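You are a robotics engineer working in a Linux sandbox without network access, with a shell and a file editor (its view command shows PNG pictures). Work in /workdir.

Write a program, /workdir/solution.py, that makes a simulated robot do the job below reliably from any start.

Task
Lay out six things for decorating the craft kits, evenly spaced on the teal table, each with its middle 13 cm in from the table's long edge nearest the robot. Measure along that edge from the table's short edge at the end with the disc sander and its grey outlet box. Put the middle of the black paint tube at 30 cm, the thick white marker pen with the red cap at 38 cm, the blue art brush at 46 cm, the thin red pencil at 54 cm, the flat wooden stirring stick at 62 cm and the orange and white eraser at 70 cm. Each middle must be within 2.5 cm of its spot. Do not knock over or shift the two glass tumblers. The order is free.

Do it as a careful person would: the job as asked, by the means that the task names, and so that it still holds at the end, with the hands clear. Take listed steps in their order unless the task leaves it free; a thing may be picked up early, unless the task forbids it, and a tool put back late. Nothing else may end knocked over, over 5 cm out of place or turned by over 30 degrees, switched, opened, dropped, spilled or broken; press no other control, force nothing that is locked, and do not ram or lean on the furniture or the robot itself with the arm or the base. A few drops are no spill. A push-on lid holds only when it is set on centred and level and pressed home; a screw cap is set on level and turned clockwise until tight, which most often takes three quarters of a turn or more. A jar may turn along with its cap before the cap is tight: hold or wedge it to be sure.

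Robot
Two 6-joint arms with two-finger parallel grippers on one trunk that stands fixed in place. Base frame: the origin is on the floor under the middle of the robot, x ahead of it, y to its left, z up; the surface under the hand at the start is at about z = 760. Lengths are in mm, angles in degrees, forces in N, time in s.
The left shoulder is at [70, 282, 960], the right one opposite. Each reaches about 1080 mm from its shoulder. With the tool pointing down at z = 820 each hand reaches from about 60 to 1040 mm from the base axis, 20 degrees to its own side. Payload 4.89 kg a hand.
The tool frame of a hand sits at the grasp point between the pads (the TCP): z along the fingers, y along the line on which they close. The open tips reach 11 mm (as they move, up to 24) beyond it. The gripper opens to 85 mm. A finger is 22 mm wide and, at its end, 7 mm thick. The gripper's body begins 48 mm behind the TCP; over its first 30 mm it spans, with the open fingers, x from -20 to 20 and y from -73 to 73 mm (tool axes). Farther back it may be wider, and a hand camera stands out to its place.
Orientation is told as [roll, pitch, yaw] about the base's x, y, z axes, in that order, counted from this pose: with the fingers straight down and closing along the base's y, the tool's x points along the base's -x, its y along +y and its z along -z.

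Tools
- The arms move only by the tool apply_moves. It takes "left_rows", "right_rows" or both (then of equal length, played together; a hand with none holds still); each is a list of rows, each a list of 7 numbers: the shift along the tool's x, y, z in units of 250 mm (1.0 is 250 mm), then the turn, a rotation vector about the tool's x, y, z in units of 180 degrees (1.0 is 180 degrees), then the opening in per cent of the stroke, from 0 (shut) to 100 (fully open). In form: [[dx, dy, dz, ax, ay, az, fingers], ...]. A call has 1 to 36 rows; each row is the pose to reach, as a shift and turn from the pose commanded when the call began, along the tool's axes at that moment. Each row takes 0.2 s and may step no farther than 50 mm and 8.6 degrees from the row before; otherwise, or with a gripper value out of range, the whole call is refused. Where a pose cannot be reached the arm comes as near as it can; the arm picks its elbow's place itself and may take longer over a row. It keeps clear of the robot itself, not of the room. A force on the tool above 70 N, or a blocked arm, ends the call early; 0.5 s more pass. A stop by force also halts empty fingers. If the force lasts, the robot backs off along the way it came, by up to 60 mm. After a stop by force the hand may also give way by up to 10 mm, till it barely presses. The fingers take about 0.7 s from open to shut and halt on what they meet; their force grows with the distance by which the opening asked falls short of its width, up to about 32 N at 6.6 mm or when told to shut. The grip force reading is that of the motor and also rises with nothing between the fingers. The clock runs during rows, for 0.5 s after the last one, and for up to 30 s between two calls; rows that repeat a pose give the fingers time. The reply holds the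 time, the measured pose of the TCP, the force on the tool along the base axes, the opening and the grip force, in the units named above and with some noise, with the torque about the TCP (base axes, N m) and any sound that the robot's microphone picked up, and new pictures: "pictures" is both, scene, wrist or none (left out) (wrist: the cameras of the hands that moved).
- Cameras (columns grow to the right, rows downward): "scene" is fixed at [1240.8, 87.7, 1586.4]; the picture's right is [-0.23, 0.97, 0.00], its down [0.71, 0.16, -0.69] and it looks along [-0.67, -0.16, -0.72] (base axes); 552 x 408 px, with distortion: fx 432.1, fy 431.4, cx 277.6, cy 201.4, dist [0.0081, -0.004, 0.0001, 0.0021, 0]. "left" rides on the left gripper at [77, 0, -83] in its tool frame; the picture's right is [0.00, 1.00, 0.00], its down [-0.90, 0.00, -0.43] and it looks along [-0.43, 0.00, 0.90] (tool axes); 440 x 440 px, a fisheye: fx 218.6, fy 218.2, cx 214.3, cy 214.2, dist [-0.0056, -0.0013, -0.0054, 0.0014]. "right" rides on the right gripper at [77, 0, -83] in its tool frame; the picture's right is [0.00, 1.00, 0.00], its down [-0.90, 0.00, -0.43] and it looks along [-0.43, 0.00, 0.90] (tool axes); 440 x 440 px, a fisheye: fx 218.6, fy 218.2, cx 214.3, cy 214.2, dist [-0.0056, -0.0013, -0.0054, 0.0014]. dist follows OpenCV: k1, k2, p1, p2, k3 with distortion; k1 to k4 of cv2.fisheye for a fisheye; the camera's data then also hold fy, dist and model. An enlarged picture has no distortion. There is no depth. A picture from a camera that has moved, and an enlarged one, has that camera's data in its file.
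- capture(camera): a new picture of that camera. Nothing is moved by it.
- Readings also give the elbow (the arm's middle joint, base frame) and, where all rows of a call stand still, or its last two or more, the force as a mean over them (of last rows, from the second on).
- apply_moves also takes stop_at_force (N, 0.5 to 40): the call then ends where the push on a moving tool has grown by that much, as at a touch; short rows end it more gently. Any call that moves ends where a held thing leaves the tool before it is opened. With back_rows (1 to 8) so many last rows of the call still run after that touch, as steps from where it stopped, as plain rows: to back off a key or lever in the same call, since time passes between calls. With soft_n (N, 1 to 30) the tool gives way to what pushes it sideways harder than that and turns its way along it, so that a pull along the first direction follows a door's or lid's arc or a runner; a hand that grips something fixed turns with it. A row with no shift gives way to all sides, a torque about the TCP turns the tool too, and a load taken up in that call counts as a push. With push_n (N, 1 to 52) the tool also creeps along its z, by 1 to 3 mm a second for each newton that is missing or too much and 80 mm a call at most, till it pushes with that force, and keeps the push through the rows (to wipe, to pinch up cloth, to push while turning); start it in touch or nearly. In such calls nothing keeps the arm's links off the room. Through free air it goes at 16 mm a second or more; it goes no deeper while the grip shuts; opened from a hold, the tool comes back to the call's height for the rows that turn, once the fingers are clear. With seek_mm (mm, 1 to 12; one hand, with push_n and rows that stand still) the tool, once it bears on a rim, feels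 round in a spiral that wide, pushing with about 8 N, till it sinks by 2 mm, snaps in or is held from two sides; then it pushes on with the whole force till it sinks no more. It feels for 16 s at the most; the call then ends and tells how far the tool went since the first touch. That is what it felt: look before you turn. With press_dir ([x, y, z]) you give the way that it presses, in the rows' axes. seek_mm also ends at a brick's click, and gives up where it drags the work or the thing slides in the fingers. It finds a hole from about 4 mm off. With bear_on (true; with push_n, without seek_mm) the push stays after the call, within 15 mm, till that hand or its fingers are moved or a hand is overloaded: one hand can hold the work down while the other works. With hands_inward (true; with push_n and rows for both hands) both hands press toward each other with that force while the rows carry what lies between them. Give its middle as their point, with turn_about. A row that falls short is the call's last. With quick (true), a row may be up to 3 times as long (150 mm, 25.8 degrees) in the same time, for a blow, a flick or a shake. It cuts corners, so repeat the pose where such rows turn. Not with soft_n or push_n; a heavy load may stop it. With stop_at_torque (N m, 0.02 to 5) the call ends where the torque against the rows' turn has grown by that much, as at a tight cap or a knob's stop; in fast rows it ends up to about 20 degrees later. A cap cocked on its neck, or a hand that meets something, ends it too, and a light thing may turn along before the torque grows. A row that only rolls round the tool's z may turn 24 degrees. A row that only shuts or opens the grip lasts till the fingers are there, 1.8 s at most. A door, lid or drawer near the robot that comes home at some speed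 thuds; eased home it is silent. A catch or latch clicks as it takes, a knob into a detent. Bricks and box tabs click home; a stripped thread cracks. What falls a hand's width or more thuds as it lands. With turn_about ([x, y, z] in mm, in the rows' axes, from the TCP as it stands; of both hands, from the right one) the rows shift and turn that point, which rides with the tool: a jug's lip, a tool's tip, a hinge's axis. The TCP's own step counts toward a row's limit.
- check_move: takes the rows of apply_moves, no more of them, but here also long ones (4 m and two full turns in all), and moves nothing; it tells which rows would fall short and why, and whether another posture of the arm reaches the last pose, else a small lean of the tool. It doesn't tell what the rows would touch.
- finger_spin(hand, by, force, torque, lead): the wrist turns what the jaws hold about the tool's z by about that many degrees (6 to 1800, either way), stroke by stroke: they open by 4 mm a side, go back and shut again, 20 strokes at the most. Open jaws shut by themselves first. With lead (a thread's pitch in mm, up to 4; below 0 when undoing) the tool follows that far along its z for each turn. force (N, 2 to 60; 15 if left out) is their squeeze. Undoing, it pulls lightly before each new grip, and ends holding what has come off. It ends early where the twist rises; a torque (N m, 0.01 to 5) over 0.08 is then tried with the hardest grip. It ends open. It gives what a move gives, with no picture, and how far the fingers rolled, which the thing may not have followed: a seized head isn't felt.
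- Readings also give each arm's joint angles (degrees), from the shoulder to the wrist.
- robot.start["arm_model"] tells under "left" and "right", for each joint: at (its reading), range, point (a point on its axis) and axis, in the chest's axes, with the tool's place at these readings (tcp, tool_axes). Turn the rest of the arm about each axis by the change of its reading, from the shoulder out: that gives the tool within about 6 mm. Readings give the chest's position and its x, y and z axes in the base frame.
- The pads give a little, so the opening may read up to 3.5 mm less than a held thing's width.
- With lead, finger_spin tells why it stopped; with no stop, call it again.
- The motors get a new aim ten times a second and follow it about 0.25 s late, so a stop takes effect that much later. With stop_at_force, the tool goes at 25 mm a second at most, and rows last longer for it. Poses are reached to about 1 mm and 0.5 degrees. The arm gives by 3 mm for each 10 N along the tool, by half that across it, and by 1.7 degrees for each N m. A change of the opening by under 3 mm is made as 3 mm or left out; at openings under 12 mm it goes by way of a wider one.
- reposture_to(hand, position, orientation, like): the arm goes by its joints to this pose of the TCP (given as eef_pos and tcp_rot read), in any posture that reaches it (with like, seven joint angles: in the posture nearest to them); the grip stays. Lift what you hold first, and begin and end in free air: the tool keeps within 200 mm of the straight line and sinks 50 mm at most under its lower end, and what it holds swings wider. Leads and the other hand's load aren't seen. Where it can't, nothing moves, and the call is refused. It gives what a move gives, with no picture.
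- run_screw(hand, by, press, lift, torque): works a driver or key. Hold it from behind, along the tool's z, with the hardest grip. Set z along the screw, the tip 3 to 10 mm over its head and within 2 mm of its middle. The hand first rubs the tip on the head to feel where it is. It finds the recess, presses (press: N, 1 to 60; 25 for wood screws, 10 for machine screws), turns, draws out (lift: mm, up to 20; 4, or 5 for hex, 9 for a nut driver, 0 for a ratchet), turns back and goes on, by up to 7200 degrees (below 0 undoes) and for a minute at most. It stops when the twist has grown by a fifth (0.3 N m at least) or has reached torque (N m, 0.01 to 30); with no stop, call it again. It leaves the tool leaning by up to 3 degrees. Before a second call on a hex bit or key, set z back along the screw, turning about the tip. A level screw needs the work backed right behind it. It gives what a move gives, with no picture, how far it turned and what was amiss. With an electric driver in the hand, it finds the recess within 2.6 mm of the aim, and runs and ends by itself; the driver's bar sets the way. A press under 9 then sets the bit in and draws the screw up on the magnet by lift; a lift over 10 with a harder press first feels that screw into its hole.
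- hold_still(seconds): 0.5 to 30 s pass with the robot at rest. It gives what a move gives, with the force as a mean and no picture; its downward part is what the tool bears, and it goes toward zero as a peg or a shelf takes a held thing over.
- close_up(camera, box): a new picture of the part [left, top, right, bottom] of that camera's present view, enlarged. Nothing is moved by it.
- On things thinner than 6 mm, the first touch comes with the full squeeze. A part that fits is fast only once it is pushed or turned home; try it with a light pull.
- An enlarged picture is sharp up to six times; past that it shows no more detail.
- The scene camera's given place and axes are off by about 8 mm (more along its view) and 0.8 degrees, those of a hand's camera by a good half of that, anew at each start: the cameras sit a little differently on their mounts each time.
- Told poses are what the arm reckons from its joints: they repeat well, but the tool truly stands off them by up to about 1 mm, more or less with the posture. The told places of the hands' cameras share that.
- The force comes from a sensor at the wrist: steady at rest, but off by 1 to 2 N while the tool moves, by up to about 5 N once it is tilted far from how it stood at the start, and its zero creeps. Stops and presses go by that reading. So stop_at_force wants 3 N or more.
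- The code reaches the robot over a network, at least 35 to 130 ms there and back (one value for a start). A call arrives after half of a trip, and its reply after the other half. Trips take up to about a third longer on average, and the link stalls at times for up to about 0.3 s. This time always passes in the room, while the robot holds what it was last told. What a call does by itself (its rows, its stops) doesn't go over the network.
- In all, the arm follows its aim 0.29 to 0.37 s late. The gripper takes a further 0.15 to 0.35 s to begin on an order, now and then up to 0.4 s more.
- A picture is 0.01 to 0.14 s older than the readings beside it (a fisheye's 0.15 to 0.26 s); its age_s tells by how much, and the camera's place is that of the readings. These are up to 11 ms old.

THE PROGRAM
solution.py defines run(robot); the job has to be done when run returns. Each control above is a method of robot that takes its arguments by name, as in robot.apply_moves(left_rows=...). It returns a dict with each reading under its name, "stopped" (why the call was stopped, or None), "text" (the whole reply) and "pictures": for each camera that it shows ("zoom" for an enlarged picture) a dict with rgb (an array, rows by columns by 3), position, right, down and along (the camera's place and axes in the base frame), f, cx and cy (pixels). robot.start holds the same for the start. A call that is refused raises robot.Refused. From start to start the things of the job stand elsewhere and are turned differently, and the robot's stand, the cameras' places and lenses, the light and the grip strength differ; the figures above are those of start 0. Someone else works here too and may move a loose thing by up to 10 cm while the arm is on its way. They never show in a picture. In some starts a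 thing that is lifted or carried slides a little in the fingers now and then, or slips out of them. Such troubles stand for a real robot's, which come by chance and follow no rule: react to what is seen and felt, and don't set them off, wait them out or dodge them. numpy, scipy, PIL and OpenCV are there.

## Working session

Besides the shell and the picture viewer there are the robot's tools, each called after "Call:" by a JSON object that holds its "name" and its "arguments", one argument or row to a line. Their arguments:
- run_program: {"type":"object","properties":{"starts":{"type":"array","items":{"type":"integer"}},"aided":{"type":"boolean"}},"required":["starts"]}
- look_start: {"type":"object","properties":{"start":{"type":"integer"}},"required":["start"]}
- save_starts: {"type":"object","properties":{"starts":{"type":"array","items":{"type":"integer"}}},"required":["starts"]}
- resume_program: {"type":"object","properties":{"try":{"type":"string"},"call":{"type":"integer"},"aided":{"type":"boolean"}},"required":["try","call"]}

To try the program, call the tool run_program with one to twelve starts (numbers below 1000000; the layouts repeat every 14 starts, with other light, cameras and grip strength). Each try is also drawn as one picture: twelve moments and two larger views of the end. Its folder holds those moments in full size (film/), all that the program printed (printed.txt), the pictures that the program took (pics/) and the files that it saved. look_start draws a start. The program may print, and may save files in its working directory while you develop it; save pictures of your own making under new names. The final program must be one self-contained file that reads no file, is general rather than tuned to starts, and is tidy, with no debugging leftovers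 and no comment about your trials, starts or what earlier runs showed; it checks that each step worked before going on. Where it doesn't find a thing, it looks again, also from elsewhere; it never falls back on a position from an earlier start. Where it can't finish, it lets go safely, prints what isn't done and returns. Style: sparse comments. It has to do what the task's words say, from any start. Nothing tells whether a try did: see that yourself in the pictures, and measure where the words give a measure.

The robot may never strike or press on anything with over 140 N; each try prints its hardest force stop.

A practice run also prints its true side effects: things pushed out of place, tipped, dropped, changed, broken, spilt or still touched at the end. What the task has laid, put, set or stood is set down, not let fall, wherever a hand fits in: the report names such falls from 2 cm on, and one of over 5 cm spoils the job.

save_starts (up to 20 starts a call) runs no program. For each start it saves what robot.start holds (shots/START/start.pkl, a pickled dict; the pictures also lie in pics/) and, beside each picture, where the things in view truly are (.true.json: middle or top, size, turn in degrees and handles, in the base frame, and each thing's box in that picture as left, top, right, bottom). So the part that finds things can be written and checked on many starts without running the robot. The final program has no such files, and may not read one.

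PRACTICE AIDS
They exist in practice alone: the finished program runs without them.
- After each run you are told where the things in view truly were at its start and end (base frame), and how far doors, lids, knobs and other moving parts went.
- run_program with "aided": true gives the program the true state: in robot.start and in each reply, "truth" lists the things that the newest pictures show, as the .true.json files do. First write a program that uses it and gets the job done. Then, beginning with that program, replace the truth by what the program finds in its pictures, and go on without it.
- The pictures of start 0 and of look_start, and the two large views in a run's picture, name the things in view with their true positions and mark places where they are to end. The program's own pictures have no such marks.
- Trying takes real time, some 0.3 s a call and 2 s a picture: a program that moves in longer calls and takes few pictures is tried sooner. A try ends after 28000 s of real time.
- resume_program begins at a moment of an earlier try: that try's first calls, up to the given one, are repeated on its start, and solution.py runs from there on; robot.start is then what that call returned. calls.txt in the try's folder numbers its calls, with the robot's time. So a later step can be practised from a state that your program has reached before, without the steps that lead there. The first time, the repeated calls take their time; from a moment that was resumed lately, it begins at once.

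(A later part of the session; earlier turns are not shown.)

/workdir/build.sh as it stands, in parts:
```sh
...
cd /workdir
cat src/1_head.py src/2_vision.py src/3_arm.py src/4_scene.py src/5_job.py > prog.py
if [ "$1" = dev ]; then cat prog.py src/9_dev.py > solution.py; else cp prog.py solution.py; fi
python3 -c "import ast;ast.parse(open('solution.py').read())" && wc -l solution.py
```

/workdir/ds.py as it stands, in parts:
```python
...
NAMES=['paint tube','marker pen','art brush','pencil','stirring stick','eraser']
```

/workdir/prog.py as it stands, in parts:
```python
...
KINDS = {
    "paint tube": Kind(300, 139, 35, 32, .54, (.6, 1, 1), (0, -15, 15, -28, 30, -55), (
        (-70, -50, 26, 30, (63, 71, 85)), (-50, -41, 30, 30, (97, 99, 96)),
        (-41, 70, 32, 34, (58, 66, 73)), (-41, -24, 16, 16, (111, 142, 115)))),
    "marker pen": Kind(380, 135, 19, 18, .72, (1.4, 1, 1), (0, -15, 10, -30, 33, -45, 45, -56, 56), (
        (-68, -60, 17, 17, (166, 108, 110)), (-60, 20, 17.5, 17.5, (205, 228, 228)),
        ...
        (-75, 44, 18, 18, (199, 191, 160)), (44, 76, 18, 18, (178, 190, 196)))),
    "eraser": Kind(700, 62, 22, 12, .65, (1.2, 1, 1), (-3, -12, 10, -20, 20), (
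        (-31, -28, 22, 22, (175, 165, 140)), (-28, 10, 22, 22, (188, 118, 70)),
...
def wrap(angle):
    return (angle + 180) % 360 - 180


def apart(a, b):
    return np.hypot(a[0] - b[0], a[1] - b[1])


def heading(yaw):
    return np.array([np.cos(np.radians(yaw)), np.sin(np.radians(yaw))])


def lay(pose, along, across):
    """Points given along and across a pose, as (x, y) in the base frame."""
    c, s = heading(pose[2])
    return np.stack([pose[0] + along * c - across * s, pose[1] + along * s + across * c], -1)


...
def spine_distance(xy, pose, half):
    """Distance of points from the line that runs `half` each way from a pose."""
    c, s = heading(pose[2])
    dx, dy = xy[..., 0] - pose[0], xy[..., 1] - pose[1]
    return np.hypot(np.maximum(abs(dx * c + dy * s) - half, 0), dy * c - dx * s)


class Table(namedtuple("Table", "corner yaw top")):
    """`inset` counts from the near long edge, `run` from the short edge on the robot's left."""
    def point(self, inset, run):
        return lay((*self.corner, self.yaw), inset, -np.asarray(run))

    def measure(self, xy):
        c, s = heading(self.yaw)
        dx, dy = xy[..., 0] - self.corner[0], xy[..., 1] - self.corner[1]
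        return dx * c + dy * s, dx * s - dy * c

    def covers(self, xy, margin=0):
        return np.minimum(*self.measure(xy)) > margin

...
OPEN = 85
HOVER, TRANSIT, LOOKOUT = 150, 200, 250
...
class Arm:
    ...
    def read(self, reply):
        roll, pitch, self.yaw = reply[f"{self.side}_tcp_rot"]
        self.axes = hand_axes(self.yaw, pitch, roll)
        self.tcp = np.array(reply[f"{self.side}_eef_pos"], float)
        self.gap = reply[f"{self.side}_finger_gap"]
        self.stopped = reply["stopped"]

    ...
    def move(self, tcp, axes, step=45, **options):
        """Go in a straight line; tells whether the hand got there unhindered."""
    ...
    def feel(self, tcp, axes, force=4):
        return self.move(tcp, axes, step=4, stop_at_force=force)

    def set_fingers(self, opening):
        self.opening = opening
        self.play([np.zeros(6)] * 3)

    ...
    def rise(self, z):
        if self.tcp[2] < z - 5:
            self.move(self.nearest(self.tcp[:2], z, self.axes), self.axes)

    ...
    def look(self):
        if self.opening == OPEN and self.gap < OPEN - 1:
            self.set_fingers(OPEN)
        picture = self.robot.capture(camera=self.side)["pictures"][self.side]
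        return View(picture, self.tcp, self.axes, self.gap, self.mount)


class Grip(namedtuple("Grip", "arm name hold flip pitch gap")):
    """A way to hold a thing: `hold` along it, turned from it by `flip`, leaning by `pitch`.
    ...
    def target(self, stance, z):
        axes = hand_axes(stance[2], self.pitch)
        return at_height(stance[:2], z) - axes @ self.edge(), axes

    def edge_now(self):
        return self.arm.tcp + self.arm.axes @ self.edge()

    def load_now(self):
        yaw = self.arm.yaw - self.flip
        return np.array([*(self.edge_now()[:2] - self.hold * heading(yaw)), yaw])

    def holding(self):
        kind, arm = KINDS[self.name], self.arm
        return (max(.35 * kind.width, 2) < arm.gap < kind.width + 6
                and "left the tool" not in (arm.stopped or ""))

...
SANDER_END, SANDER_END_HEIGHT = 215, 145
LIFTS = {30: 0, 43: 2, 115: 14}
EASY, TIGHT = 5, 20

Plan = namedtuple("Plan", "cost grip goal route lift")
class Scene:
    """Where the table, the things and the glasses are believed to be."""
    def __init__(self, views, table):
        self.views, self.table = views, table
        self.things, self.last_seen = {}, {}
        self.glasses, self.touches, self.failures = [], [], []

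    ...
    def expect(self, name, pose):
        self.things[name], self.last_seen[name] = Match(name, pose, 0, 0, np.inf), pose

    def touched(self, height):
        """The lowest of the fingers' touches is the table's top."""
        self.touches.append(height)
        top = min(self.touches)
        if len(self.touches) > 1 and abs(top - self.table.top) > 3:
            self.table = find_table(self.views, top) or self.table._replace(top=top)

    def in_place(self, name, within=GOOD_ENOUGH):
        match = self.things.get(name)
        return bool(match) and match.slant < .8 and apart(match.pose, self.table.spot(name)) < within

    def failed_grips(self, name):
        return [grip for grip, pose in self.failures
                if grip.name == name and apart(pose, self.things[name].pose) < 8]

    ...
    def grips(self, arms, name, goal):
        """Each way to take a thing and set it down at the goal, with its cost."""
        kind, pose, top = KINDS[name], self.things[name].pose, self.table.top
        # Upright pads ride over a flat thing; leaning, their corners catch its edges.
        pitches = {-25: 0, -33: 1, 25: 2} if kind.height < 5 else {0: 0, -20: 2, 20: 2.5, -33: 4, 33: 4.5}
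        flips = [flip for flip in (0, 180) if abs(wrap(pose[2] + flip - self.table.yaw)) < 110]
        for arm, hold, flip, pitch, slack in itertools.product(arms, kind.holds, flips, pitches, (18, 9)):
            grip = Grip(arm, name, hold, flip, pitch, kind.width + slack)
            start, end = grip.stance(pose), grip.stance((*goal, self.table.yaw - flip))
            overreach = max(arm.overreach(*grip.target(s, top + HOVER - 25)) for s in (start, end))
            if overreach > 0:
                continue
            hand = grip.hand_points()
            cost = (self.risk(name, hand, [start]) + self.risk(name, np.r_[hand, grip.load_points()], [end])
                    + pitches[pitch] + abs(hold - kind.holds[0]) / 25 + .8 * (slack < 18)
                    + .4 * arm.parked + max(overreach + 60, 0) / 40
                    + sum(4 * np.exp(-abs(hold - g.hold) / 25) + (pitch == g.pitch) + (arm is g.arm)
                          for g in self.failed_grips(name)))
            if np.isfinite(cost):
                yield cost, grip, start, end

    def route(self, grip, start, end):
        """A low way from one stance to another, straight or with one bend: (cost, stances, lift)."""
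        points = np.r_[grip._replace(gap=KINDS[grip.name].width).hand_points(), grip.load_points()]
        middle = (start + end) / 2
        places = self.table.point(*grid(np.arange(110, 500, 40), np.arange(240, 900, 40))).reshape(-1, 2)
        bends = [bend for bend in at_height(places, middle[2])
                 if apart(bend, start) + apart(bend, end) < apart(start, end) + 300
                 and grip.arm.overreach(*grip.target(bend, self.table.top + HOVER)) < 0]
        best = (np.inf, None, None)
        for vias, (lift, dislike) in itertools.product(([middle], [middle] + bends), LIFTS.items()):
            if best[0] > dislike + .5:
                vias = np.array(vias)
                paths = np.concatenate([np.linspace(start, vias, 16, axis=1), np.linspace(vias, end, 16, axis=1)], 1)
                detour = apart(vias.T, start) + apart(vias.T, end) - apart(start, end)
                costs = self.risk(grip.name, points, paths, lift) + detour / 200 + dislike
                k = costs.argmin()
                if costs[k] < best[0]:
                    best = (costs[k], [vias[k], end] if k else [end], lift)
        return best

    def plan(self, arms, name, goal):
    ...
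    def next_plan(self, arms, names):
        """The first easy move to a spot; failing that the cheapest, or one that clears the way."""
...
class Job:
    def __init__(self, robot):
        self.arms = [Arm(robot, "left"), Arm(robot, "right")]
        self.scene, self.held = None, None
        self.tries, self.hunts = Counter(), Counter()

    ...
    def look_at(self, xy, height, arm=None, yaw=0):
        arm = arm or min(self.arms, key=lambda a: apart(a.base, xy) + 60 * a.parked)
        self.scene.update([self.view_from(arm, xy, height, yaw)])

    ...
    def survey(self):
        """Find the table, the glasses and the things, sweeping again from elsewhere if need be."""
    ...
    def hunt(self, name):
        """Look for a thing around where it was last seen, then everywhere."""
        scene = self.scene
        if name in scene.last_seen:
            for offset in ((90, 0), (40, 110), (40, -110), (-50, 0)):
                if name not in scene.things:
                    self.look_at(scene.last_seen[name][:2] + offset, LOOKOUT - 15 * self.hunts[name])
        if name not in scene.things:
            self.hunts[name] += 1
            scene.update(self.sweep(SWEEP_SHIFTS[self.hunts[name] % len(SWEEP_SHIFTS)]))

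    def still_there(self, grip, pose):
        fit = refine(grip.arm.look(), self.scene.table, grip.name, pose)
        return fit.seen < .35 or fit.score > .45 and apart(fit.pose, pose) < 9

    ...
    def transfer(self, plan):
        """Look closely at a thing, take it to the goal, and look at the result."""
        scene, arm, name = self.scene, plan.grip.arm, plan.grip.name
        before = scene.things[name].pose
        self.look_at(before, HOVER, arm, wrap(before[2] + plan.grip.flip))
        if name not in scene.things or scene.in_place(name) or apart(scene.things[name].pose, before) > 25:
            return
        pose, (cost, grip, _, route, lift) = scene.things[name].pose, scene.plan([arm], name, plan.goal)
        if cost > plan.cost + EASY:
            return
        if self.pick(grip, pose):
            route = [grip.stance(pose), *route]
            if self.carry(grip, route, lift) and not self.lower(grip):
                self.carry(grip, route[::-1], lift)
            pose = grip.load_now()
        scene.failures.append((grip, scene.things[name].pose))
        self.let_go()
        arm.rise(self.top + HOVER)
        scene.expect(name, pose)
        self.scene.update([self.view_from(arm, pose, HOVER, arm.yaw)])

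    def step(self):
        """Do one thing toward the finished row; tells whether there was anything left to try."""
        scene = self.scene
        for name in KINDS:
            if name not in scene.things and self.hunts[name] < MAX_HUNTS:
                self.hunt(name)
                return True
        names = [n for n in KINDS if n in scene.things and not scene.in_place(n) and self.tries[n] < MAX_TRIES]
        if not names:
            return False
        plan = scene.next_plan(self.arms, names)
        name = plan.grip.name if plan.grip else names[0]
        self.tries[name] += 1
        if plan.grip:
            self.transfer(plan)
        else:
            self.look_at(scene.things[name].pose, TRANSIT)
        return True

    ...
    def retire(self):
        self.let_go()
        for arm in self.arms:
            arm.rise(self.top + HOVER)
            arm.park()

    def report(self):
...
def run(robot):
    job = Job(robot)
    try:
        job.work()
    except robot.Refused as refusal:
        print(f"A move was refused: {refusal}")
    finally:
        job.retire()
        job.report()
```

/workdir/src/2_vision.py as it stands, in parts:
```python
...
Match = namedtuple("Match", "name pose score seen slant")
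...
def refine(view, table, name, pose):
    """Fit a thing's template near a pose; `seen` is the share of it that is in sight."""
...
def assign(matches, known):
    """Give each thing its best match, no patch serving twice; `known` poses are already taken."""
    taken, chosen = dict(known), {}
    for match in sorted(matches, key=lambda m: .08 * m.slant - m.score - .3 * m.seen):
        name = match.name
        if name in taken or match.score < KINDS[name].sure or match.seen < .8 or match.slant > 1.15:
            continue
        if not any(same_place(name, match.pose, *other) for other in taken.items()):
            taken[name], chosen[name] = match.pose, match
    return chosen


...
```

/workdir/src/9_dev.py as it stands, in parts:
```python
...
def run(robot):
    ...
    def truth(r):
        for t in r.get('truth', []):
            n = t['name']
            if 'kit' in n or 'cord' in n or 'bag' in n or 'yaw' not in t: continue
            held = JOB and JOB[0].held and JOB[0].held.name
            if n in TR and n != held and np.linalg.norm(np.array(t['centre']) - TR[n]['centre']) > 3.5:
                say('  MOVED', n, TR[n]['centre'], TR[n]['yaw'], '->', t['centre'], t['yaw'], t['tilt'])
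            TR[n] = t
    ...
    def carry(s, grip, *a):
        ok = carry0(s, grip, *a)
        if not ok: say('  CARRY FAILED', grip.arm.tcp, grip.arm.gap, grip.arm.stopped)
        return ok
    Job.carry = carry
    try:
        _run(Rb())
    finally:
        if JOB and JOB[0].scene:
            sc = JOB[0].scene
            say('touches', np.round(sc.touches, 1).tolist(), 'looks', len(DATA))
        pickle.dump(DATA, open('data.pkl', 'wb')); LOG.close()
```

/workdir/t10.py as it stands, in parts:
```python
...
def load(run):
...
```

```bash
cd /workdir && python3 - <<'E'
h=open('src/1_head.py').read()
for a,b in (('32, .54,','32, .53,'),('18, .72,','18, .6,'),('9, .6,','9, .56,'),('8, .6,','8, .55,'),('2, .74,','2, .66,'),('12, .65,','12, .55,')):
    assert a in h; h=h.replace(a,b)
open('src/1_head.py','w').write(h)
v=open('src/2_vision.py').read()
v=v.replace('''    taken, chosen = dict(known), {}
    for match in sorted(matches, key=lambda m: .08 * m.slant - m.score - .3 * m.seen):''','''    def merit(match):
        return match.score + .3 * match.seen - .08 * match.slant + KINDS[match.name].length / 800

    taken, chosen = dict(known), {}
    for match in sorted(matches, key=merit, reverse=True):''')
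open('src/2_vision.py','w').write(v)
s=open('src/4_scene.py').read()
s=s.replace('self.failures','self.attempts').replace('failed_grips','tried_grips')
s=s.replace('''    def tried_grips(self, name):
''','''    def tried_grips(self, name):
        """The grips that have already failed on a thing where it lies now."""
''')
s=s.replace('''                paths = np.concatenate([np.linspace(start, vias, 16, axis=1), np.linspace(vias, end, 16, axis=1)], 1)
''','''                legs = [np.linspace(a, b, 16, axis=1)[:, 1:] for a, b in ((start, vias), (vias, end))]
                paths = np.concatenate(legs, 1)
''')
open('src/4_scene.py','w').write(s)
s=open('src/5_job.py').read()
a=s.index('    def still_there'); b=s.index('    def step')
s=s[:a]+'''    def between_fingers(self, grip, pose):
        fit = refine(grip.arm.look(), self.scene.table, grip.name, pose)
        return fit.seen < .35 or fit.score > .35 and apart(fit.pose, pose) < 12

    def pick(self, grip, pose):
        """Come down until the fingers touch either side of the thing, look, and shut them."""
        arm, stance, kind = grip.arm, grip.stance(pose), KINDS[grip.name]
        if not arm.move(*grip.target(stance, self.top + HOVER - 25)):
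            return False
        arm.set_fingers(grip.gap)
        if not arm.feel(*grip.target(stance, self.top + 45), force=5):
            return False
        if arm.feel(*grip.target(stance, self.top - 20)) or not arm.stopped:
            return False
        height = grip.edge_now()[2]
        self.scene.touched(height)
        # A high touch is at first taken for a blocked finger; if it recurs, the thing lies on something.
        failures = len(self.scene.tried_grips(grip.name))
        self.raised = max(height - self.top, 0)
        if self.raised > 4 + 7 * min(failures, 3):
            return False
        if kind.height >= FLAT:
            arm.move(*grip._replace(gap=kind.width).target(stance, height + 1))
        if not failures and not self.between_fingers(grip, pose):
            return False
        self.held = grip
        arm.set_fingers(0)
        return grip.holding()

    def carry(self, grip, route, lift):
        z = self.top + max(lift, self.raised + 20)
        tight = any(self.scene.table.measure(stance)[1] < SANDER_END + 60 for stance in route)
        guard = {"stop_at_force": 6} if tight else {}
        for leg, stance in enumerate(route):
            arrived = grip.arm.move(*grip.target(stance, z), step=30 if leg else 12, **guard)
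            if not (arrived and grip.holding()):
                return False
        return True

    def lower(self, grip):
        """Feel down with the held thing; False if it comes to rest on top of something."""
        def height():
            return grip.edge_now()[2] - self.top

        for force, slack in ((4, 0), (9, self.raised + 5)):
            if grip.holding() and height() > slack + 1.5:
                grip.arm.feel(grip.arm.tcp - [0, 0, height() + 6], grip.arm.axes, force)
        return not grip.holding() or height() < self.raised + 12

    def let_go(self):
        grip, self.held = self.held, None
        if grip:
            grip.arm.set_fingers(max(grip.gap, min(grip.arm.gap + 8, OPEN)))

    def transfer(self, plan):
        """Look closely at a thing, take it to the goal, and look at the result."""
        scene, arm, name = self.scene, plan.grip.arm, plan.grip.name
        before = scene.things[name].pose
        self.look_at(before, HOVER, arm, wrap(before[2] + plan.grip.flip))
        if name not in scene.things or scene.in_place(name) or apart(scene.things[name].pose, before) > 25:
            return
        pose = scene.things[name].pose
        cost, grip, _, route, lift = scene.plan([arm], name, plan.goal)
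        if cost > plan.cost + EASY:
            return
        picked = self.pick(grip, pose)
        scene.attempts.append((grip, pose))
        if picked:
            route = [grip.stance(pose), *route]
            arrived = self.carry(grip, route, lift)
            if not self.lower(grip) and arrived:
                self.carry(grip, route[::-1], lift)
                self.lower(grip)
            pose = grip.load_now()
        self.let_go()
        arm.rise(self.top + HOVER)
        scene.expect(name, pose)
        self.look_at(pose, HOVER, arm, arm.yaw)

'''+s[b:]
s=s.replace('self.scene, self.held = None, None','self.scene, self.held, self.raised = None, None, 0')
s=s.replace('''        self.let_go()
        for arm in self.arms:''','''        if self.held:
            self.lower(self.held)
            self.let_go()
        for arm in self.arms:''')
s=s.replace('''            for offset in ((90, 0), (40, 110), (40, -110), (-50, 0)):
                if name not in scene.things:
                    self.look_at(scene.last_seen[name][:2] + offset, LOOKOUT - 15 * self.hunts[name])''','''            inset, run = scene.table.measure(scene.last_seen[name])
            for inward, along in ((90, 0), (40, 110), (40, -110), (-50, 0)):
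                if name not in scene.things:
                    self.look_at(scene.table.point(np.clip(inset + inward, 80, 470), run + along), LOOKOUT)''')
s=s.replace('''    except robot.Refused as refusal:
        print(f"A move was refused: {refusal}")
    finally:
        job.retire()
        job.report()''','''    except Exception as error:
        print(f"Stopped early: {error!r}")
    job.retire()
    job.report()''')
open('src/5_job.py','w').write(s)
s=open('src/4_scene.py').read()
s=s.replace('kind.height < 5','kind.height < FLAT').replace('EASY, TIGHT = 5, 20','EASY, TIGHT = 5, 20\nFLAT = 5')
open('src/4_scene.py','w').write(s)
s=open('src/9_dev.py').read().replace('still_there','between_fingers')
open('src/9_dev.py','w').write(s)
E
./build.sh dev
cat > t20.py <<'E'
from prog import *; import tr,time,sys
from ds import NAMES
class Rb: pass
def job(s):
    rng=np.random.default_rng(s); out=[]
    T=tr.truth(s); c=T['craft table']['centre']; tb=Table(np.array([c[0]-676,c[1]+1100.]),0,760)
    r=Rb(); r.start=tr.load(s)
    for trial in range(30):
        arms=[Arm(r,'left'),Arm(r,'right')]
        sc=Scene([],tb); sc.glasses=[np.array(T[n]['centre'][:2]) for n in('rinsing glass','tumbler')]
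        for n in NAMES: sc.things[n]=Match(n,np.array([*T[n]['centre'][:2],T[n]['yaw']]),1,1,.3)
        who=NAMES[trial%6]; done=False; worst=(0,); mv=None; nm=0
        for k in range(14):
            names=[n for n in KINDS if not sc.in_place(n)]
            if not names: break
            p=sc.next_plan(arms,names); g=p.grip
            if not g: worst=(np.inf,names); break
            if g.name==who and not done:
                done=True; K=KINDS[who]
                while True:
                    q=sc.things[who].pose+[*(heading(rng.uniform(0,360))*rng.uniform(50,100)),rng.uniform(-25,25)]
                    sp=lay(q,np.linspace(-.5,.5,30)*K.length,0)
                    if tb.covers(q,25) and all(spine_distance(gl,q,K.length/2)>42+K.width/2 for gl in sc.glasses) and all(spine_distance(sp,m.pose,KINDS[n].length/2).min()>(K.width+KINDS[n].width)/2 for n,m in sc.things.items() if n!=who): break
                sc.things[who]=Match(who,q,1,1,.3); mv=np.round([*tb.measure(q),q[2]]).tolist(); continue
            nm+=1
            if p.cost>worst[0]: worst=(round(float(p.cost),1),g.name,g.arm.side[0],*g[2:],p.lift,len(p.route))
            sc.things[g.name]=Match(g.name,np.array([*p.goal,180]),1,1,.3)
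            for a in arms: a.parked=a is not g.arm
        out.append((worst[0],s,who,mv,worst[1:],nm))
    return out
if __name__=='__main__':
    from multiprocessing import Pool
    O=sum(Pool(2).map(job,range(14),1),[]); O.sort(key=lambda o:-o[0])
    print(len(O),np.percentile([min(o[0],99) for o in O],[50,75,90,95]),Counter(o[-1] for o in O))
    for o in O[:22]: print(o)
E
time OMP_NUM_THREADS=1 OPENBLAS_NUM_THREADS=1 python3 t20.py
```

```text
966 solution.py
420 [1.2 3.4 5.3 5.8] Counter({6: 420})
(26.1, 3, 'marker pen', [307.0, 471.0, -181.0], ('marker pen', 'l', -56, 180, 0, 37, 30, 1), 6)
(25.0, 0, 'eraser', [77.0, 646.0, -178.0], ('eraser', 'l', -3, 180, 0, 40, 30, 1), 6)
(22.7, 12, 'marker pen', [341.0, 164.0, -198.0], ('marker pen', 'l', -45, 180, 0, 37, 30, 2), 6)
(22.3, 7, 'eraser', [79.0, 593.0, -190.0], ('eraser', 'l', 20, 180, -20, 31, 30, 1), 6)
(16.0, 12, 'marker pen', [295.0, 195.0, -158.0], ('marker pen', 'l', 45, 180, 0, 37, 30, 2), 6)
(7.8, 4, 'marker pen', [447.0, 378.0, -186.0], ('marker pen', 'l', 33, 180, 20, 37, 30, 2), 6)
(7.6, 6, 'marker pen', [302.0, 464.0, -176.0], ('marker pen', 'l', -56, 180, 0, 28, 30, 1), 6)
(7.5, 7, 'art brush', [453.0, 381.0, 165.0], ('art brush', 'l', -45, 180, -20, 27, 30, 1), 6)
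(7.3, 7, 'art brush', [484.0, 515.0, 183.0], ('art brush', 'l', -45, 180, -33, 27, 30, 1), 6)
(7.2, 5, 'marker pen', [337.0, 240.0, -202.0], ('marker pen', 'l', -45, 180, 0, 37, 30, 2), 6)
(6.8, 6, 'eraser', [142.0, 651.0, -164.0], ('eraser', 'l', 20, 180, 20, 31, 30, 1), 6)
(6.6, 10, 'art brush', [242.0, 371.0, 158.0], ('art brush', 'r', 10, 180, -20, 18, 30, 1), 6)
(6.2, 13, 'paint tube', [150.0, 960.0, 176.0], ('art brush', 'l', 66, 180, 20, 18, 30, 1), 6)
(6.2, 13, 'paint tube', [115.0, 937.0, 163.0], ('art brush', 'l', 66, 180, 20, 18, 30, 1), 6)
(6.1, 6, 'marker pen', [310.0, 472.0, -175.0], ('art brush', 'l', 66, 180, 0, 27, 30, 1), 6)
(5.8, 13, 'marker pen', [451.0, 342.0, -158.0], ('art brush', 'l', 66, 180, 20, 18, 30, 1), 6)
(5.8, 13, 'pencil', [467.0, 571.0, 196.0], ('art brush', 'l', 66, 180, 20, 18, 30, 1), 6)
(5.8, 13, 'stirring stick', [412.0, 573.0, 196.0], ('art brush', 'l', 66, 180, 20, 18, 30, 1), 6)
(5.8, 13, 'eraser', [101.0, 830.0, -193.0], ('art brush', 'l', 66, 180, 20, 18, 30, 1), 6)
(5.8, 13, 'paint tube', [102.0, 814.0, 171.0], ('art brush', 'l', 66, 180, 20, 18, 30, 1), 6)
(5.8, 13, 'marker pen', [382.0, 421.0, -202.0], ('art brush', 'l', 66, 180, 20, 18, 30, 1), 6)
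(5.8, 13, 'pencil', [483.0, 586.0, 178.0], ('art brush', 'l', 66, 180, 20, 18, 30, 1), 6)
real	2m35.550s
user	4m38.966s
sys	0m5.406s
```

```bash
cd /workdir && cat > src/8_scramble.py <<'E'


# ---- dev only: scramble first
_run_clean = run
SCEN = {
 (305, 398): [('art brush', 420, 480, 180), ('marker pen', 130, 460, 180), ('art brush', 135, 378, 180), ('pencil', 330, 560, 110), ('stirring stick', 400, 765, 185)],
 (266, 415): [('marker pen', 285, 322, 180), ('eraser', 165, 790, 170), ('paint tube', 175, 905, 165), ('pencil', 370, 490, 215)],
 (307, 255): [('marker pen', 335, 170, 170), ('art brush', 350, 500, 180), ('stirring stick', 300, 630, 225), ('eraser', 200, 600, 100)],
 (358, 429): [('paint tube', 70, 957, 175), ('pencil', 510, 545, 180), ('stirring stick', 500, 640, 170), ('eraser', 130, 545, 180)],
}
def run(robot):
    job = Job(robot)
    for arm in job.arms: arm.rise(1010)
    job.survey(); sc = job.scene
    u, v = sc.table.measure(sc.things['marker pen'].pose)
    todo = SCEN[min(SCEN, key=lambda k: apart(k, (u, v)))]
    st0 = Grip.stance
    for name, u, v, yaw in todo:
        goal = sc.table.point(u, v)
        def stance(s, pose):
            return st0(s, (*goal, yaw) if apart(pose, goal) < 1e-6 else pose)
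        Grip.stance = stance
        for k in range(3):
            if name not in sc.things: break
            plan = sc.plan(job.arms, name, goal)
            if not plan.grip: print('no plan', name); break
            job.transfer(plan)
            if name in sc.things and apart(sc.things[name].pose, goal) < 15: break
    Grip.stance = st0
    job.retire()
    print('=== scrambled')
    r = robot.hold_still(seconds=.5)
    class Rb:
        start = {**robot.start, **r}
        def __getattr__(s, k): return getattr(robot, k)
    _run_clean(Rb())
E
cat prog.py src/8_scramble.py src/9_dev.py > solution.py; sed -i 's/held = JOB and JOB\[0\].held and JOB\[0\].held.name/held = JOB and JOB[-1].held and JOB[-1].held.name/; s/if JOB and JOB\[0\].scene/if JOB and JOB[-1].scene/; s/sc = JOB\[0\].scene/sc = JOB[-1].scene/' src/9_dev.py; cat prog.py src/8_scramble.py src/9_dev.py > solution.py
```

```text
(no output)
```

Call:
{"name": "run_program", "arguments": {
  "starts": [28,31,40,35],
  "aided": true
}}

```text
start 28: the program ran to its end; ended at 700 s after 414 calls; force stops 0; side effects: none; picture: runs/011_start28/film.png
truly, at the start (base frame, mm): paint tube middle [429.0, -290.0, 775.0], turned 160.0 degrees; craft table middle [1016.0, -500.0, 739.0], turned 90.0 degrees; marker pen middle [645.0, 202.0, 769.0], turned -180.0 degrees; art brush middle [537.0, 89.0, 765.0], turned 180.0 degrees; pencil middle [586.0, -25.0, 764.0], turned 180.0 degrees; stirring stick middle [772.0, -57.0, 761.0], turned 180.0 degrees; eraser middle [375.0, -129.0, 766.0], turned -180.0 degrees; tumbler middle [470.0, -610.0, 806.0], turned -113.0 degrees; rinsing glass middle [771.0, 333.0, 806.0], turned 64.0 degrees; disc sander plug middle [532.0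, 450.0, 845.0], turned 90.0 degrees; disc sander cord middle [693.0, 422.0, 768.0]; craft kit in cellophane middle [635.0, -231.0, 765.0], turned 66.0 degrees; craft kit in cellophane middle [654.0, -358.0, 768.0], turned 68.0 degrees; craft kit in cellophane middle [791.0, -277.0, 771.0], turned 66.0 degrees; sander switch middle [1010.0, 513.0, 816.0], turned to 8.0 degrees (shut 8.0, open -8.0)
truly, at the end (base frame, mm): paint tube middle [472.0, 299.0, 775.0], turned -179.0 degrees; craft table middle [1016.0, -500.0, 739.0], turned 90.0 degrees; marker pen middle [471.0, 221.0, 769.0], turned 180.0 degrees; art brush middle [471.0, 139.0, 765.0], turned -180.0 degrees; pencil middle [473.0, 59.0, 764.0], turned 180.0 degrees; stirring stick middle [471.0, -20.0, 761.0], turned 180.0 degrees; eraser middle [469.0, -101.0, 766.0], turned 180.0 degrees; tumbler middle [470.0, -610.0, 806.0], turned -113.0 degrees; rinsing glass middle [771.0, 333.0, 806.0], turned 64.0 degrees; paper gift bag middle [561.0, -664.0, 874.0]; disc sander plug middle [532.0, 450.0, 845.0], turned 90.0 degrees; paper gift bag middle [658.0, -657.0, 874.0]; paper gift bag middle [584.0, -798.0, 874.0]; paper gift bag middle [658.0, -790.0, 874.0]; paper gift bag middle [737.0, -659.0, 874.0]
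truly, parts that move: sander switch turns from 8 (shut) to -8 (open) degrees: 8 at the start, 8 to 8 on the way, 8 at the end; sanding disc turns from 0 (shut) to 360 (open) degrees: 0 at the start, 0 to 0 on the way, 0 at the end
  glasses [[467.0, -614.0], [770.0, 330.0]] table [339.5 600.5] -0.0
art brush l 10 180 0 27 cost 0.0 legs 1 lift 30 ok 8.8
marker pen l 0 180 0 37 cost 0.0 legs 1 lift 30 ok 16.8
art brush l 10 180 0 27 cost 0.0 legs 1 lift 30 ok 8.8
pencil l 0 180 0 26 cost 0.0 legs 1 lift 30 ok 7.6
stirring stick l 0 180 -25 36 cost 0.0 legs 1 lift 30 ok 18.1
=== scrambled
  glasses [[468.0, -613.0], [771.0, 331.0]] table [340.5 599.5] -0.0
paint tube r 0 180 0 53 cost 0.0 legs 1 lift 30 ok 34.4
pencil r 0 180 0 26 cost 0.0 legs 1 lift 30 ok 7.1
stirring stick r 0 180 -25 36 cost 0.0 legs 1 lift 30 FAILED z 764.8 36.4
stirring stick l 30 180 -25 36 cost 3.4 legs 1 lift 30 FAILED z 767.0 0.0
  MOVED stirring stick [741.0, -158.0, 764.0] -175.0 -> [739.0, -150.0, 764.0] -174.0 4
  jump stirring stick [ 739. -167.  185.] -> [ 738. -150.  186.] 0.80 look 44
stirring stick l 0 180 -25 36 cost 0.0 legs 1 lift 30 FAILED z 766.3 0.0
  MOVED stirring stick [740.0, -143.0, 764.0] -178.0 -> [738.0, -137.0, 764.0] -177.0 4
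  jump stirring stick [ 738. -151.  186.] -> [ 738. -137.  183.] 0.82 look 47
stirring stick l 0 180 -25 36 cost 0.0 legs 1 lift 30 FAILED z 764.3 36.4
stirring stick r -30 180 -25 36 cost 3.4 legs 1 lift 30 FAILED z 765.4 0.0
  jump stirring stick [ 738. -138.  183.] -> [ 738. -129.  174.] 0.77 look 51
stirring stick r 0 180 -25 36 cost 0.0 legs 1 lift 30 FAILED z 764.9 36.4
  STOP 497.8 stopped in row 3 (left hand): the held thing left the tool; the commanded pose is now the measured one
stirring stick l -30 180 -25 36 cost 3.4 legs 1 lift 30 FAILED z 764.5 0.0
  MOVED stirring stick [741.0, -115.0, 764.0] 169.0 -> [741.0, -105.0, 763.0] 178.0 4
  jump stirring stick [ 739. -127.  175.] -> [ 741. -105.  178.] 0.82 look 55
stirring stick l 0 180 -25 36 cost 0.0 legs 1 lift 30 FAILED z 764.7 0.0
  MOVED stirring stick [742.0, -98.0, 763.0] 177.0 -> [741.0, -84.0, 763.0] -178.0 4
  jump stirring stick [ 741. -105.  178.] -> [741. -85. 181.] 0.86 look 58
stirring stick l 0 180 -25 36 cost 0.0 legs 1 lift 30 ok 18.1
eraser l -3 180 0 40 cost -0.0 legs 1 lift 30 ok 22.0
marker pen l 0 180 0 37 cost 0.0 legs 1 lift 30 ok 16.8
art brush l 10 180 0 27 cost 0.0 legs 1 lift 30 ok 9.2
marker pen l 0 180 0 37 cost -0.0 legs 1 lift 30 ok 16.4
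All six things are on their spots.
touches [760.3, 760.0, 764.8, 765.0, 764.0, 764.3, 763.0, 764.9, 763.4, 762.8, 760.0, 759.9, 760.0, 759.9, 759.8] looks 76

start 31: the program ran to its end; ended at 504 s after 295 calls; force stops 0; side effects: none; picture: runs/011_start31/film.png
truly, at the start (base frame, mm): paint tube middle [429.0, -290.0, 775.0], turned 160.0 degrees; craft table middle [1016.0, -500.0, 739.0], turned 90.0 degrees; marker pen middle [606.0, 185.0, 769.0], turned -180.0 degrees; art brush middle [696.0, 112.0, 765.0], turned 180.0 degrees; pencil middle [804.0, 21.0, 764.0], turned 180.0 degrees; stirring stick middle [752.0, -41.0, 761.0], turned 180.0 degrees; eraser middle [370.0, -216.0, 766.0], turned 180.0 degrees; tumbler middle [437.0, -557.0, 806.0], turned -48.0 degrees; rinsing glass middle [620.0, 337.0, 806.0], turned 69.0 degrees; craft kit in cellophane middle [635.0, -231.0, 765.0], turned 66.0 degrees; craft kit in cellophane middle [654.0, -358.0, 768.0], turned 68.0 degrees; disc sander plug middle [532.0, 450.0, 845.0], turned 90.0 degrees; craft kit in cellophane middle [791.0, -277.0, 771.0], turned 66.0 degrees; craft kit in cellophane middle [777.0, -420.0, 773.0], turned 75.0 degrees; disc sander cord middle [693.0, 422.0, 768.0]; paper gift bag middle [658.0, -657.0, 874.0]
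truly, at the end (base frame, mm): paint tube middle [470.0, 297.0, 775.0], turned 180.0 degrees; craft table middle [1016.0, -500.0, 739.0], turned 90.0 degrees; marker pen middle [472.0, 216.0, 769.0], turned -179.0 degrees; art brush middle [470.0, 137.0, 765.0], turned -179.0 degrees; pencil middle [471.0, 56.0, 764.0], turned -180.0 degrees; stirring stick middle [471.0, -23.0, 761.0], turned -180.0 degrees; eraser middle [472.0, -104.0, 766.0], turned 180.0 degrees; tumbler middle [437.0, -557.0, 806.0], turned -48.0 degrees; rinsing glass middle [620.0, 337.0, 806.0], turned 69.0 degrees; paper gift bag middle [561.0, -664.0, 874.0]; disc sander plug middle [532.0, 450.0, 845.0], turned 90.0 degrees; paper gift bag middle [658.0, -657.0, 874.0]; paper gift bag middle [584.0, -798.0, 874.0]; paper gift bag middle [658.0, -790.0, 874.0]; paper gift bag middle [737.0, -659.0, 874.0]
truly, parts that move: sander switch turns from 8 (shut) to -8 (open) degrees: 8 at the start, 8 to 8 on the way, 8 at the end; sanding disc turns from 0 (shut) to 360 (open) degrees: 0 at the start, 0 to 0 on the way, 0 at the end; kitchen scale tare button slides from 0 (shut) to 2 (open) mm: -0 at the start, -0 to -0 on the way, -0 at the end
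  glasses [[433.0, -557.0], [618.0, 335.0]] table [339.5 597.5] -0.0
marker pen l -56 180 20 37 cost 21.1 legs 1 lift 30 ok 16.7
eraser l -3 180 0 31 cost 1.1 legs 1 lift 30 ok 22.4
paint tube r 0 180 0 53 cost 0.0 legs 1 lift 30 ok 33.8
pencil l 0 180 0 26 cost 35.6 legs 1 lift 30 ok 7.2
=== scrambled
  glasses [[435.0, -558.0], [618.0, 334.0]] table [339.5 596.5] -0.0
  jump paint tube [ 509. -305.  163.] -> [ 517. -307.  164.] 0.57 look 32
paint tube r 0 180 0 53 cost 0.0 legs 1 lift 30 ok 33.8
art brush r 42 180 0 18 cost 2.1 legs 1 lift 30 ok 8.7
  MOVED pencil [710.0, 110.0, 770.0] -146.0 -> [717.0, 76.0, 764.0] -169.0 68
  STOP 289.5 stopped in row 5 (right hand): the held thing left the tool; the commanded pose is now the measured one
  CARRY FAILED [539.  126.6 814. ] 0.0 stopped in row 5 (right hand): the held thing left the tool; the commanded pose is now the measured one
  jump art brush [ 581.  126. -181.] -> [666. 118. 178.] 0.91 look 37
  jump pencil [710. 111. 214.] -> [715.  76. 190.] 0.92 look 37
art brush r 10 180 0 27 cost 0.0 legs 1 lift 30 ok 9.1
pencil r 0 180 0 26 cost 0.0 legs 1 lift 30 ok 7.2
stirring stick r 0 180 -25 36 cost 0.0 legs 1 lift 30 ok 17.9
eraser r -3 180 0 40 cost 0.0 legs 1 lift 30 ok 22.0
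  MOVED marker pen [625.0, 276.0, 769.0] 180.0 -> [623.0, 223.0, 769.0] -172.0 19
marker pen l -56 180 33 28 cost 11.3 legs 2 lift 30 FAILED z 761.0 28.1
  jump marker pen [624. 274. 178.] -> [622. 218. 186.] 0.67 look 52
marker pen l 56 180 0 37 cost 2.2 legs 1 lift 30 ok 20.1
All six things are on their spots.
touches [762.7, 760.2, 759.9, 760.2, 760.0, 762.6, 760.0, 759.7] looks 58

start 40: the program ran to its end; ended at 483 s after 272 calls; force stops 0; side effects: none; picture: runs/011_start40/film.png
truly, at the start (base frame, mm): paint tube middle [479.0, -290.0, 775.0], turned 160.0 degrees; craft table middle [1066.0, -500.0, 739.0], turned 90.0 degrees; marker pen middle [697.0, 345.0, 769.0], turned -180.0 degrees; art brush middle [769.0, 192.0, 765.0], turned 180.0 degrees; pencil middle [733.0, 86.0, 764.0], turned 180.0 degrees; stirring stick middle [747.0, -21.0, 761.0], turned 180.0 degrees; eraser middle [469.0, -164.0, 766.0], turned -180.0 degrees; tumbler middle [449.0, -517.0, 806.0], turned -32.0 degrees; rinsing glass middle [843.0, 543.0, 806.0], turned -68.0 degrees; disc sander plug middle [582.0, 450.0, 845.0], turned 90.0 degrees; craft kit in cellophane middle [685.0, -231.0, 765.0], turned 66.0 degrees; craft kit in cellophane middle [704.0, -358.0, 768.0], turned 68.0 degrees; disc sander cord middle [743.0, 422.0, 768.0]; craft kit in cellophane middle [841.0, -277.0, 771.0], turned 66.0 degrees; craft kit in cellophane middle [827.0, -420.0, 773.0], turned 75.0 degrees
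truly, at the end (base frame, mm): paint tube middle [519.0, 299.0, 775.0], turned 179.0 degrees; craft table middle [1066.0, -500.0, 739.0], turned 90.0 degrees; marker pen middle [520.0, 221.0, 769.0], turned 180.0 degrees; art brush middle [518.0, 141.0, 765.0], turned 180.0 degrees; pencil middle [519.0, 61.0, 764.0], turned 179.0 degrees; stirring stick middle [521.0, -20.0, 761.0], turned -180.0 degrees; eraser middle [521.0, -101.0, 766.0], turned 0.0 degrees; tumbler middle [449.0, -517.0, 806.0], turned -32.0 degrees; rinsing glass middle [843.0, 543.0, 806.0], turned -68.0 degrees; paper gift bag middle [611.0, -664.0, 874.0]; disc sander plug middle [582.0, 450.0, 845.0], turned 90.0 degrees; paper gift bag middle [708.0, -657.0, 874.0]; paper gift bag middle [634.0, -798.0, 874.0]
truly, parts that move: sander switch turns from 8 (shut) to -8 (open) degrees: 8 at the start, 8 to 8 on the way, 8 at the end; sanding disc turns from 0 (shut) to 360 (open) degrees: 0 at the start, 0 to 0 on the way, 0 at the end; kitchen scale tare button slides from 0 (shut) to 2 (open) mm: -0 at the start, -0 to -0 on the way, -0 at the end
  glasses [[448.0, -520.0], [841.0, 540.0]] table [388.5 600.5] -0.0
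marker pen l 0 180 0 37 cost 26.3 legs 1 lift 30 ok 16.8
art brush l 10 180 0 27 cost 29.9 legs 1 lift 30 ok 9.2
  MOVED pencil [733.0, 86.0, 764.0] 180.0 -> [733.0, 76.0, 764.0] 180.0 0
  jump pencil [732.  86. 180.] -> [732.  76. 179.] 0.96 look 15
stirring stick l 0 180 -25 36 cost 0.0 legs 1 lift 30 ok 18.0
eraser l -3 180 0 40 cost 0.0 legs 1 lift 30 ok 22.0
=== scrambled
  glasses [[447.0, -520.0], [840.0, 541.0]] table [390.6 600.1] -0.2
paint tube l 0 180 0 53 cost 0.0 legs 1 lift 30 ok 34.4
  MOVED eraser [588.0, 1.0, 766.0] 100.0 -> [598.0, 57.0, 766.0] 100.0 0
  MOVED eraser [598.0, 57.0, 766.0] 100.0 -> [599.0, 64.0, 766.0] 100.0 0
eraser l -3 0 0 40 cost -0.0 legs 1 lift 30 FAILED z 761.8 40.0
  jump eraser [589.  -1.  99.] -> [600.  62.  98.] 0.90 look 37
stirring stick l 0 180 -25 36 cost 0.0 legs 1 lift 30 ok 18.0
eraser l -3 0 0 40 cost 0.0 legs 1 lift 30 ok 22.0
art brush l 10 180 0 18 cost 8.8 legs 1 lift 30 ok 8.8
pencil l 0 180 0 26 cost 0.0 legs 1 lift 30 ok 7.6
marker pen l 0 180 0 37 cost 22.8 legs 2 lift 30 ok 16.4
All six things are on their spots.
touches [760.3, 760.1, 759.9, 759.9, 760.1, 760.0, 760.1] looks 55

start 35: the program ran to its end; ended at 488 s after 302 calls; force stops 0; side effects: none; picture: runs/011_start35/film.png
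truly, at the start (base frame, mm): paint tube middle [529.0, -340.0, 775.0], turned 160.0 degrees; craft table middle [1116.0, -550.0, 739.0], turned 90.0 degrees; marker pen middle [798.0, 121.0, 769.0], turned -180.0 degrees; art brush middle [863.0, 90.0, 765.0], turned -180.0 degrees; pencil middle [873.0, 50.0, 764.0], turned -180.0 degrees; stirring stick middle [841.0, -94.0, 761.0], turned -180.0 degrees; eraser middle [501.0, -125.0, 766.0], turned -180.0 degrees; tumbler middle [485.0, -474.0, 806.0], turned -56.0 degrees; rinsing glass middle [873.0, 274.0, 806.0], turned 142.0 degrees; craft kit in cellophane middle [735.0, -281.0, 765.0], turned 66.0 degrees; craft kit in cellophane middle [754.0, -408.0, 768.0], turned 68.0 degrees; disc sander plug middle [632.0, 400.0, 845.0], turned 90.0 degrees; craft kit in cellophane middle [891.0, -327.0, 771.0], turned 66.0 degrees; craft kit in cellophane middle [877.0, -470.0, 773.0], turned 75.0 degrees; paper gift bag middle [662.0, -714.0, 874.0]; paper gift bag middle [758.0, -706.0, 874.0]
truly, at the end (base frame, mm): paint tube middle [506.0, -405.0, 775.0], turned 175.0 degrees; craft table middle [1116.0, -550.0, 739.0], turned 90.0 degrees; marker pen middle [571.0, 173.0, 769.0], turned 180.0 degrees; art brush middle [569.0, 89.0, 765.0], turned -180.0 degrees; pencil middle [572.0, 8.0, 764.0], turned 180.0 degrees; stirring stick middle [573.0, -69.0, 761.0], turned -180.0 degrees; eraser middle [570.0, -149.0, 766.0], turned 180.0 degrees; tumbler middle [485.0, -474.0, 806.0], turned -56.0 degrees; rinsing glass middle [873.0, 274.0, 806.0], turned 142.0 degrees; paper gift bag middle [662.0, -714.0, 874.0]; disc sander plug middle [632.0, 400.0, 845.0], turned 90.0 degrees
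truly, parts that move: sanding disc turns from 0 (shut) to 360 (open) degrees: 0 at the start, 0 to 0 on the way, 0 at the end; sander switch turns from 8 (shut) to -8 (open) degrees: 8 at the start, 8 to 8 on the way, 8 at the end; kitchen scale tare button slides from 0 (shut) to 2 (open) mm: -0 at the start, -0 to -0 on the way, -0 at the end
  glasses [[871.0, 274.0], [481.0, -474.0]] table [440.4 552. ] -0.2
paint tube r -55 180 20 53 cost 13.9 legs 1 lift 30 ok 32.0
  lost paint tube look 12
  lost paint tube look 13
pencil r 30 180 -20 26 cost 4.4 legs 1 lift 30 ok 7.6
  lost paint tube look 15
  lost paint tube look 16
stirring stick r 0 180 -25 36 cost 0.3 legs 1 lift 30 ok 18.0
  MOVED wooden raindrop [1300.0, 81.0, 761.0] 152.0 -> [1310.0, -79.0, 761.0] 165.0 0
  MOVED wooden raindrop [1310.0, -79.0, 761.0] 165.0 -> [1320.0, -149.0, 761.0] 130.0 0
  MOVED wooden raindrop [1320.0, -149.0, 761.0] 130.0 -> [1310.0, -79.0, 761.0] 165.0 0
  MOVED wooden raindrop [1310.0, -79.0, 761.0] 165.0 -> [1320.0, -149.0, 761.0] 130.0 0
  MOVED wooden raindrop [1320.0, -149.0, 761.0] 130.0 -> [1310.0, -79.0, 761.0] 165.0 0
  MOVED wooden raindrop [1310.0, -79.0, 761.0] 165.0 -> [1320.0, -149.0, 761.0] 130.0 0
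  MOVED wooden raindrop [1320.0, -149.0, 761.0] 130.0 -> [1310.0, -79.0, 761.0] 165.0 0
  lost paint tube look 18
  lost paint tube look 19
eraser r -3 180 0 40 cost 0.0 legs 1 lift 30 ok 22.0
  lost paint tube look 21
=== scrambled
  glasses [[872.0, 274.0], [481.0, -474.0]] table [439.5 550.5] -0.0
  MOVED wooden raindrop [1310.0, -79.0, 761.0] 165.0 -> [1300.0, 81.0, 761.0] 152.0 0
art brush l -28 180 0 27 cost 3.0 legs 1 lift 30 ok 7.2
marker pen l 0 180 0 37 cost -0.0 legs 1 lift 30 ok 16.4
  MOVED wooden raindrop [1300.0, 81.0, 761.0] 152.0 -> [1315.0, -10.0, 761.0] -170.0 0
stirring stick r 0 180 -25 36 cost 0.3 legs 1 lift 30 ok 18.0
eraser r -3 180 0 40 cost 0.0 legs 1 lift 30 ok 22.0
pencil l -15 0 -20 26 cost 4.1 legs 1 lift 30 ok 6.8
  MOVED pencil [571.0, 10.0, 773.0] 180.0 -> [572.0, 8.0, 764.0] 180.0 0
  lost paint tube look 47
  lost paint tube look 49
  lost paint tube look 51
  lost paint tube look 53
  lost paint tube look 55
  lost paint tube look 57
  lost paint tube look 59
  lost paint tube look 61
  lost paint tube look 63
  lost paint tube look 65
  lost paint tube look 67
  lost paint tube look 69
Not done: the paint tube is not on its spot.
touches [760.1, 760.2, 760.0, 760.0, 760.2] looks 73
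```

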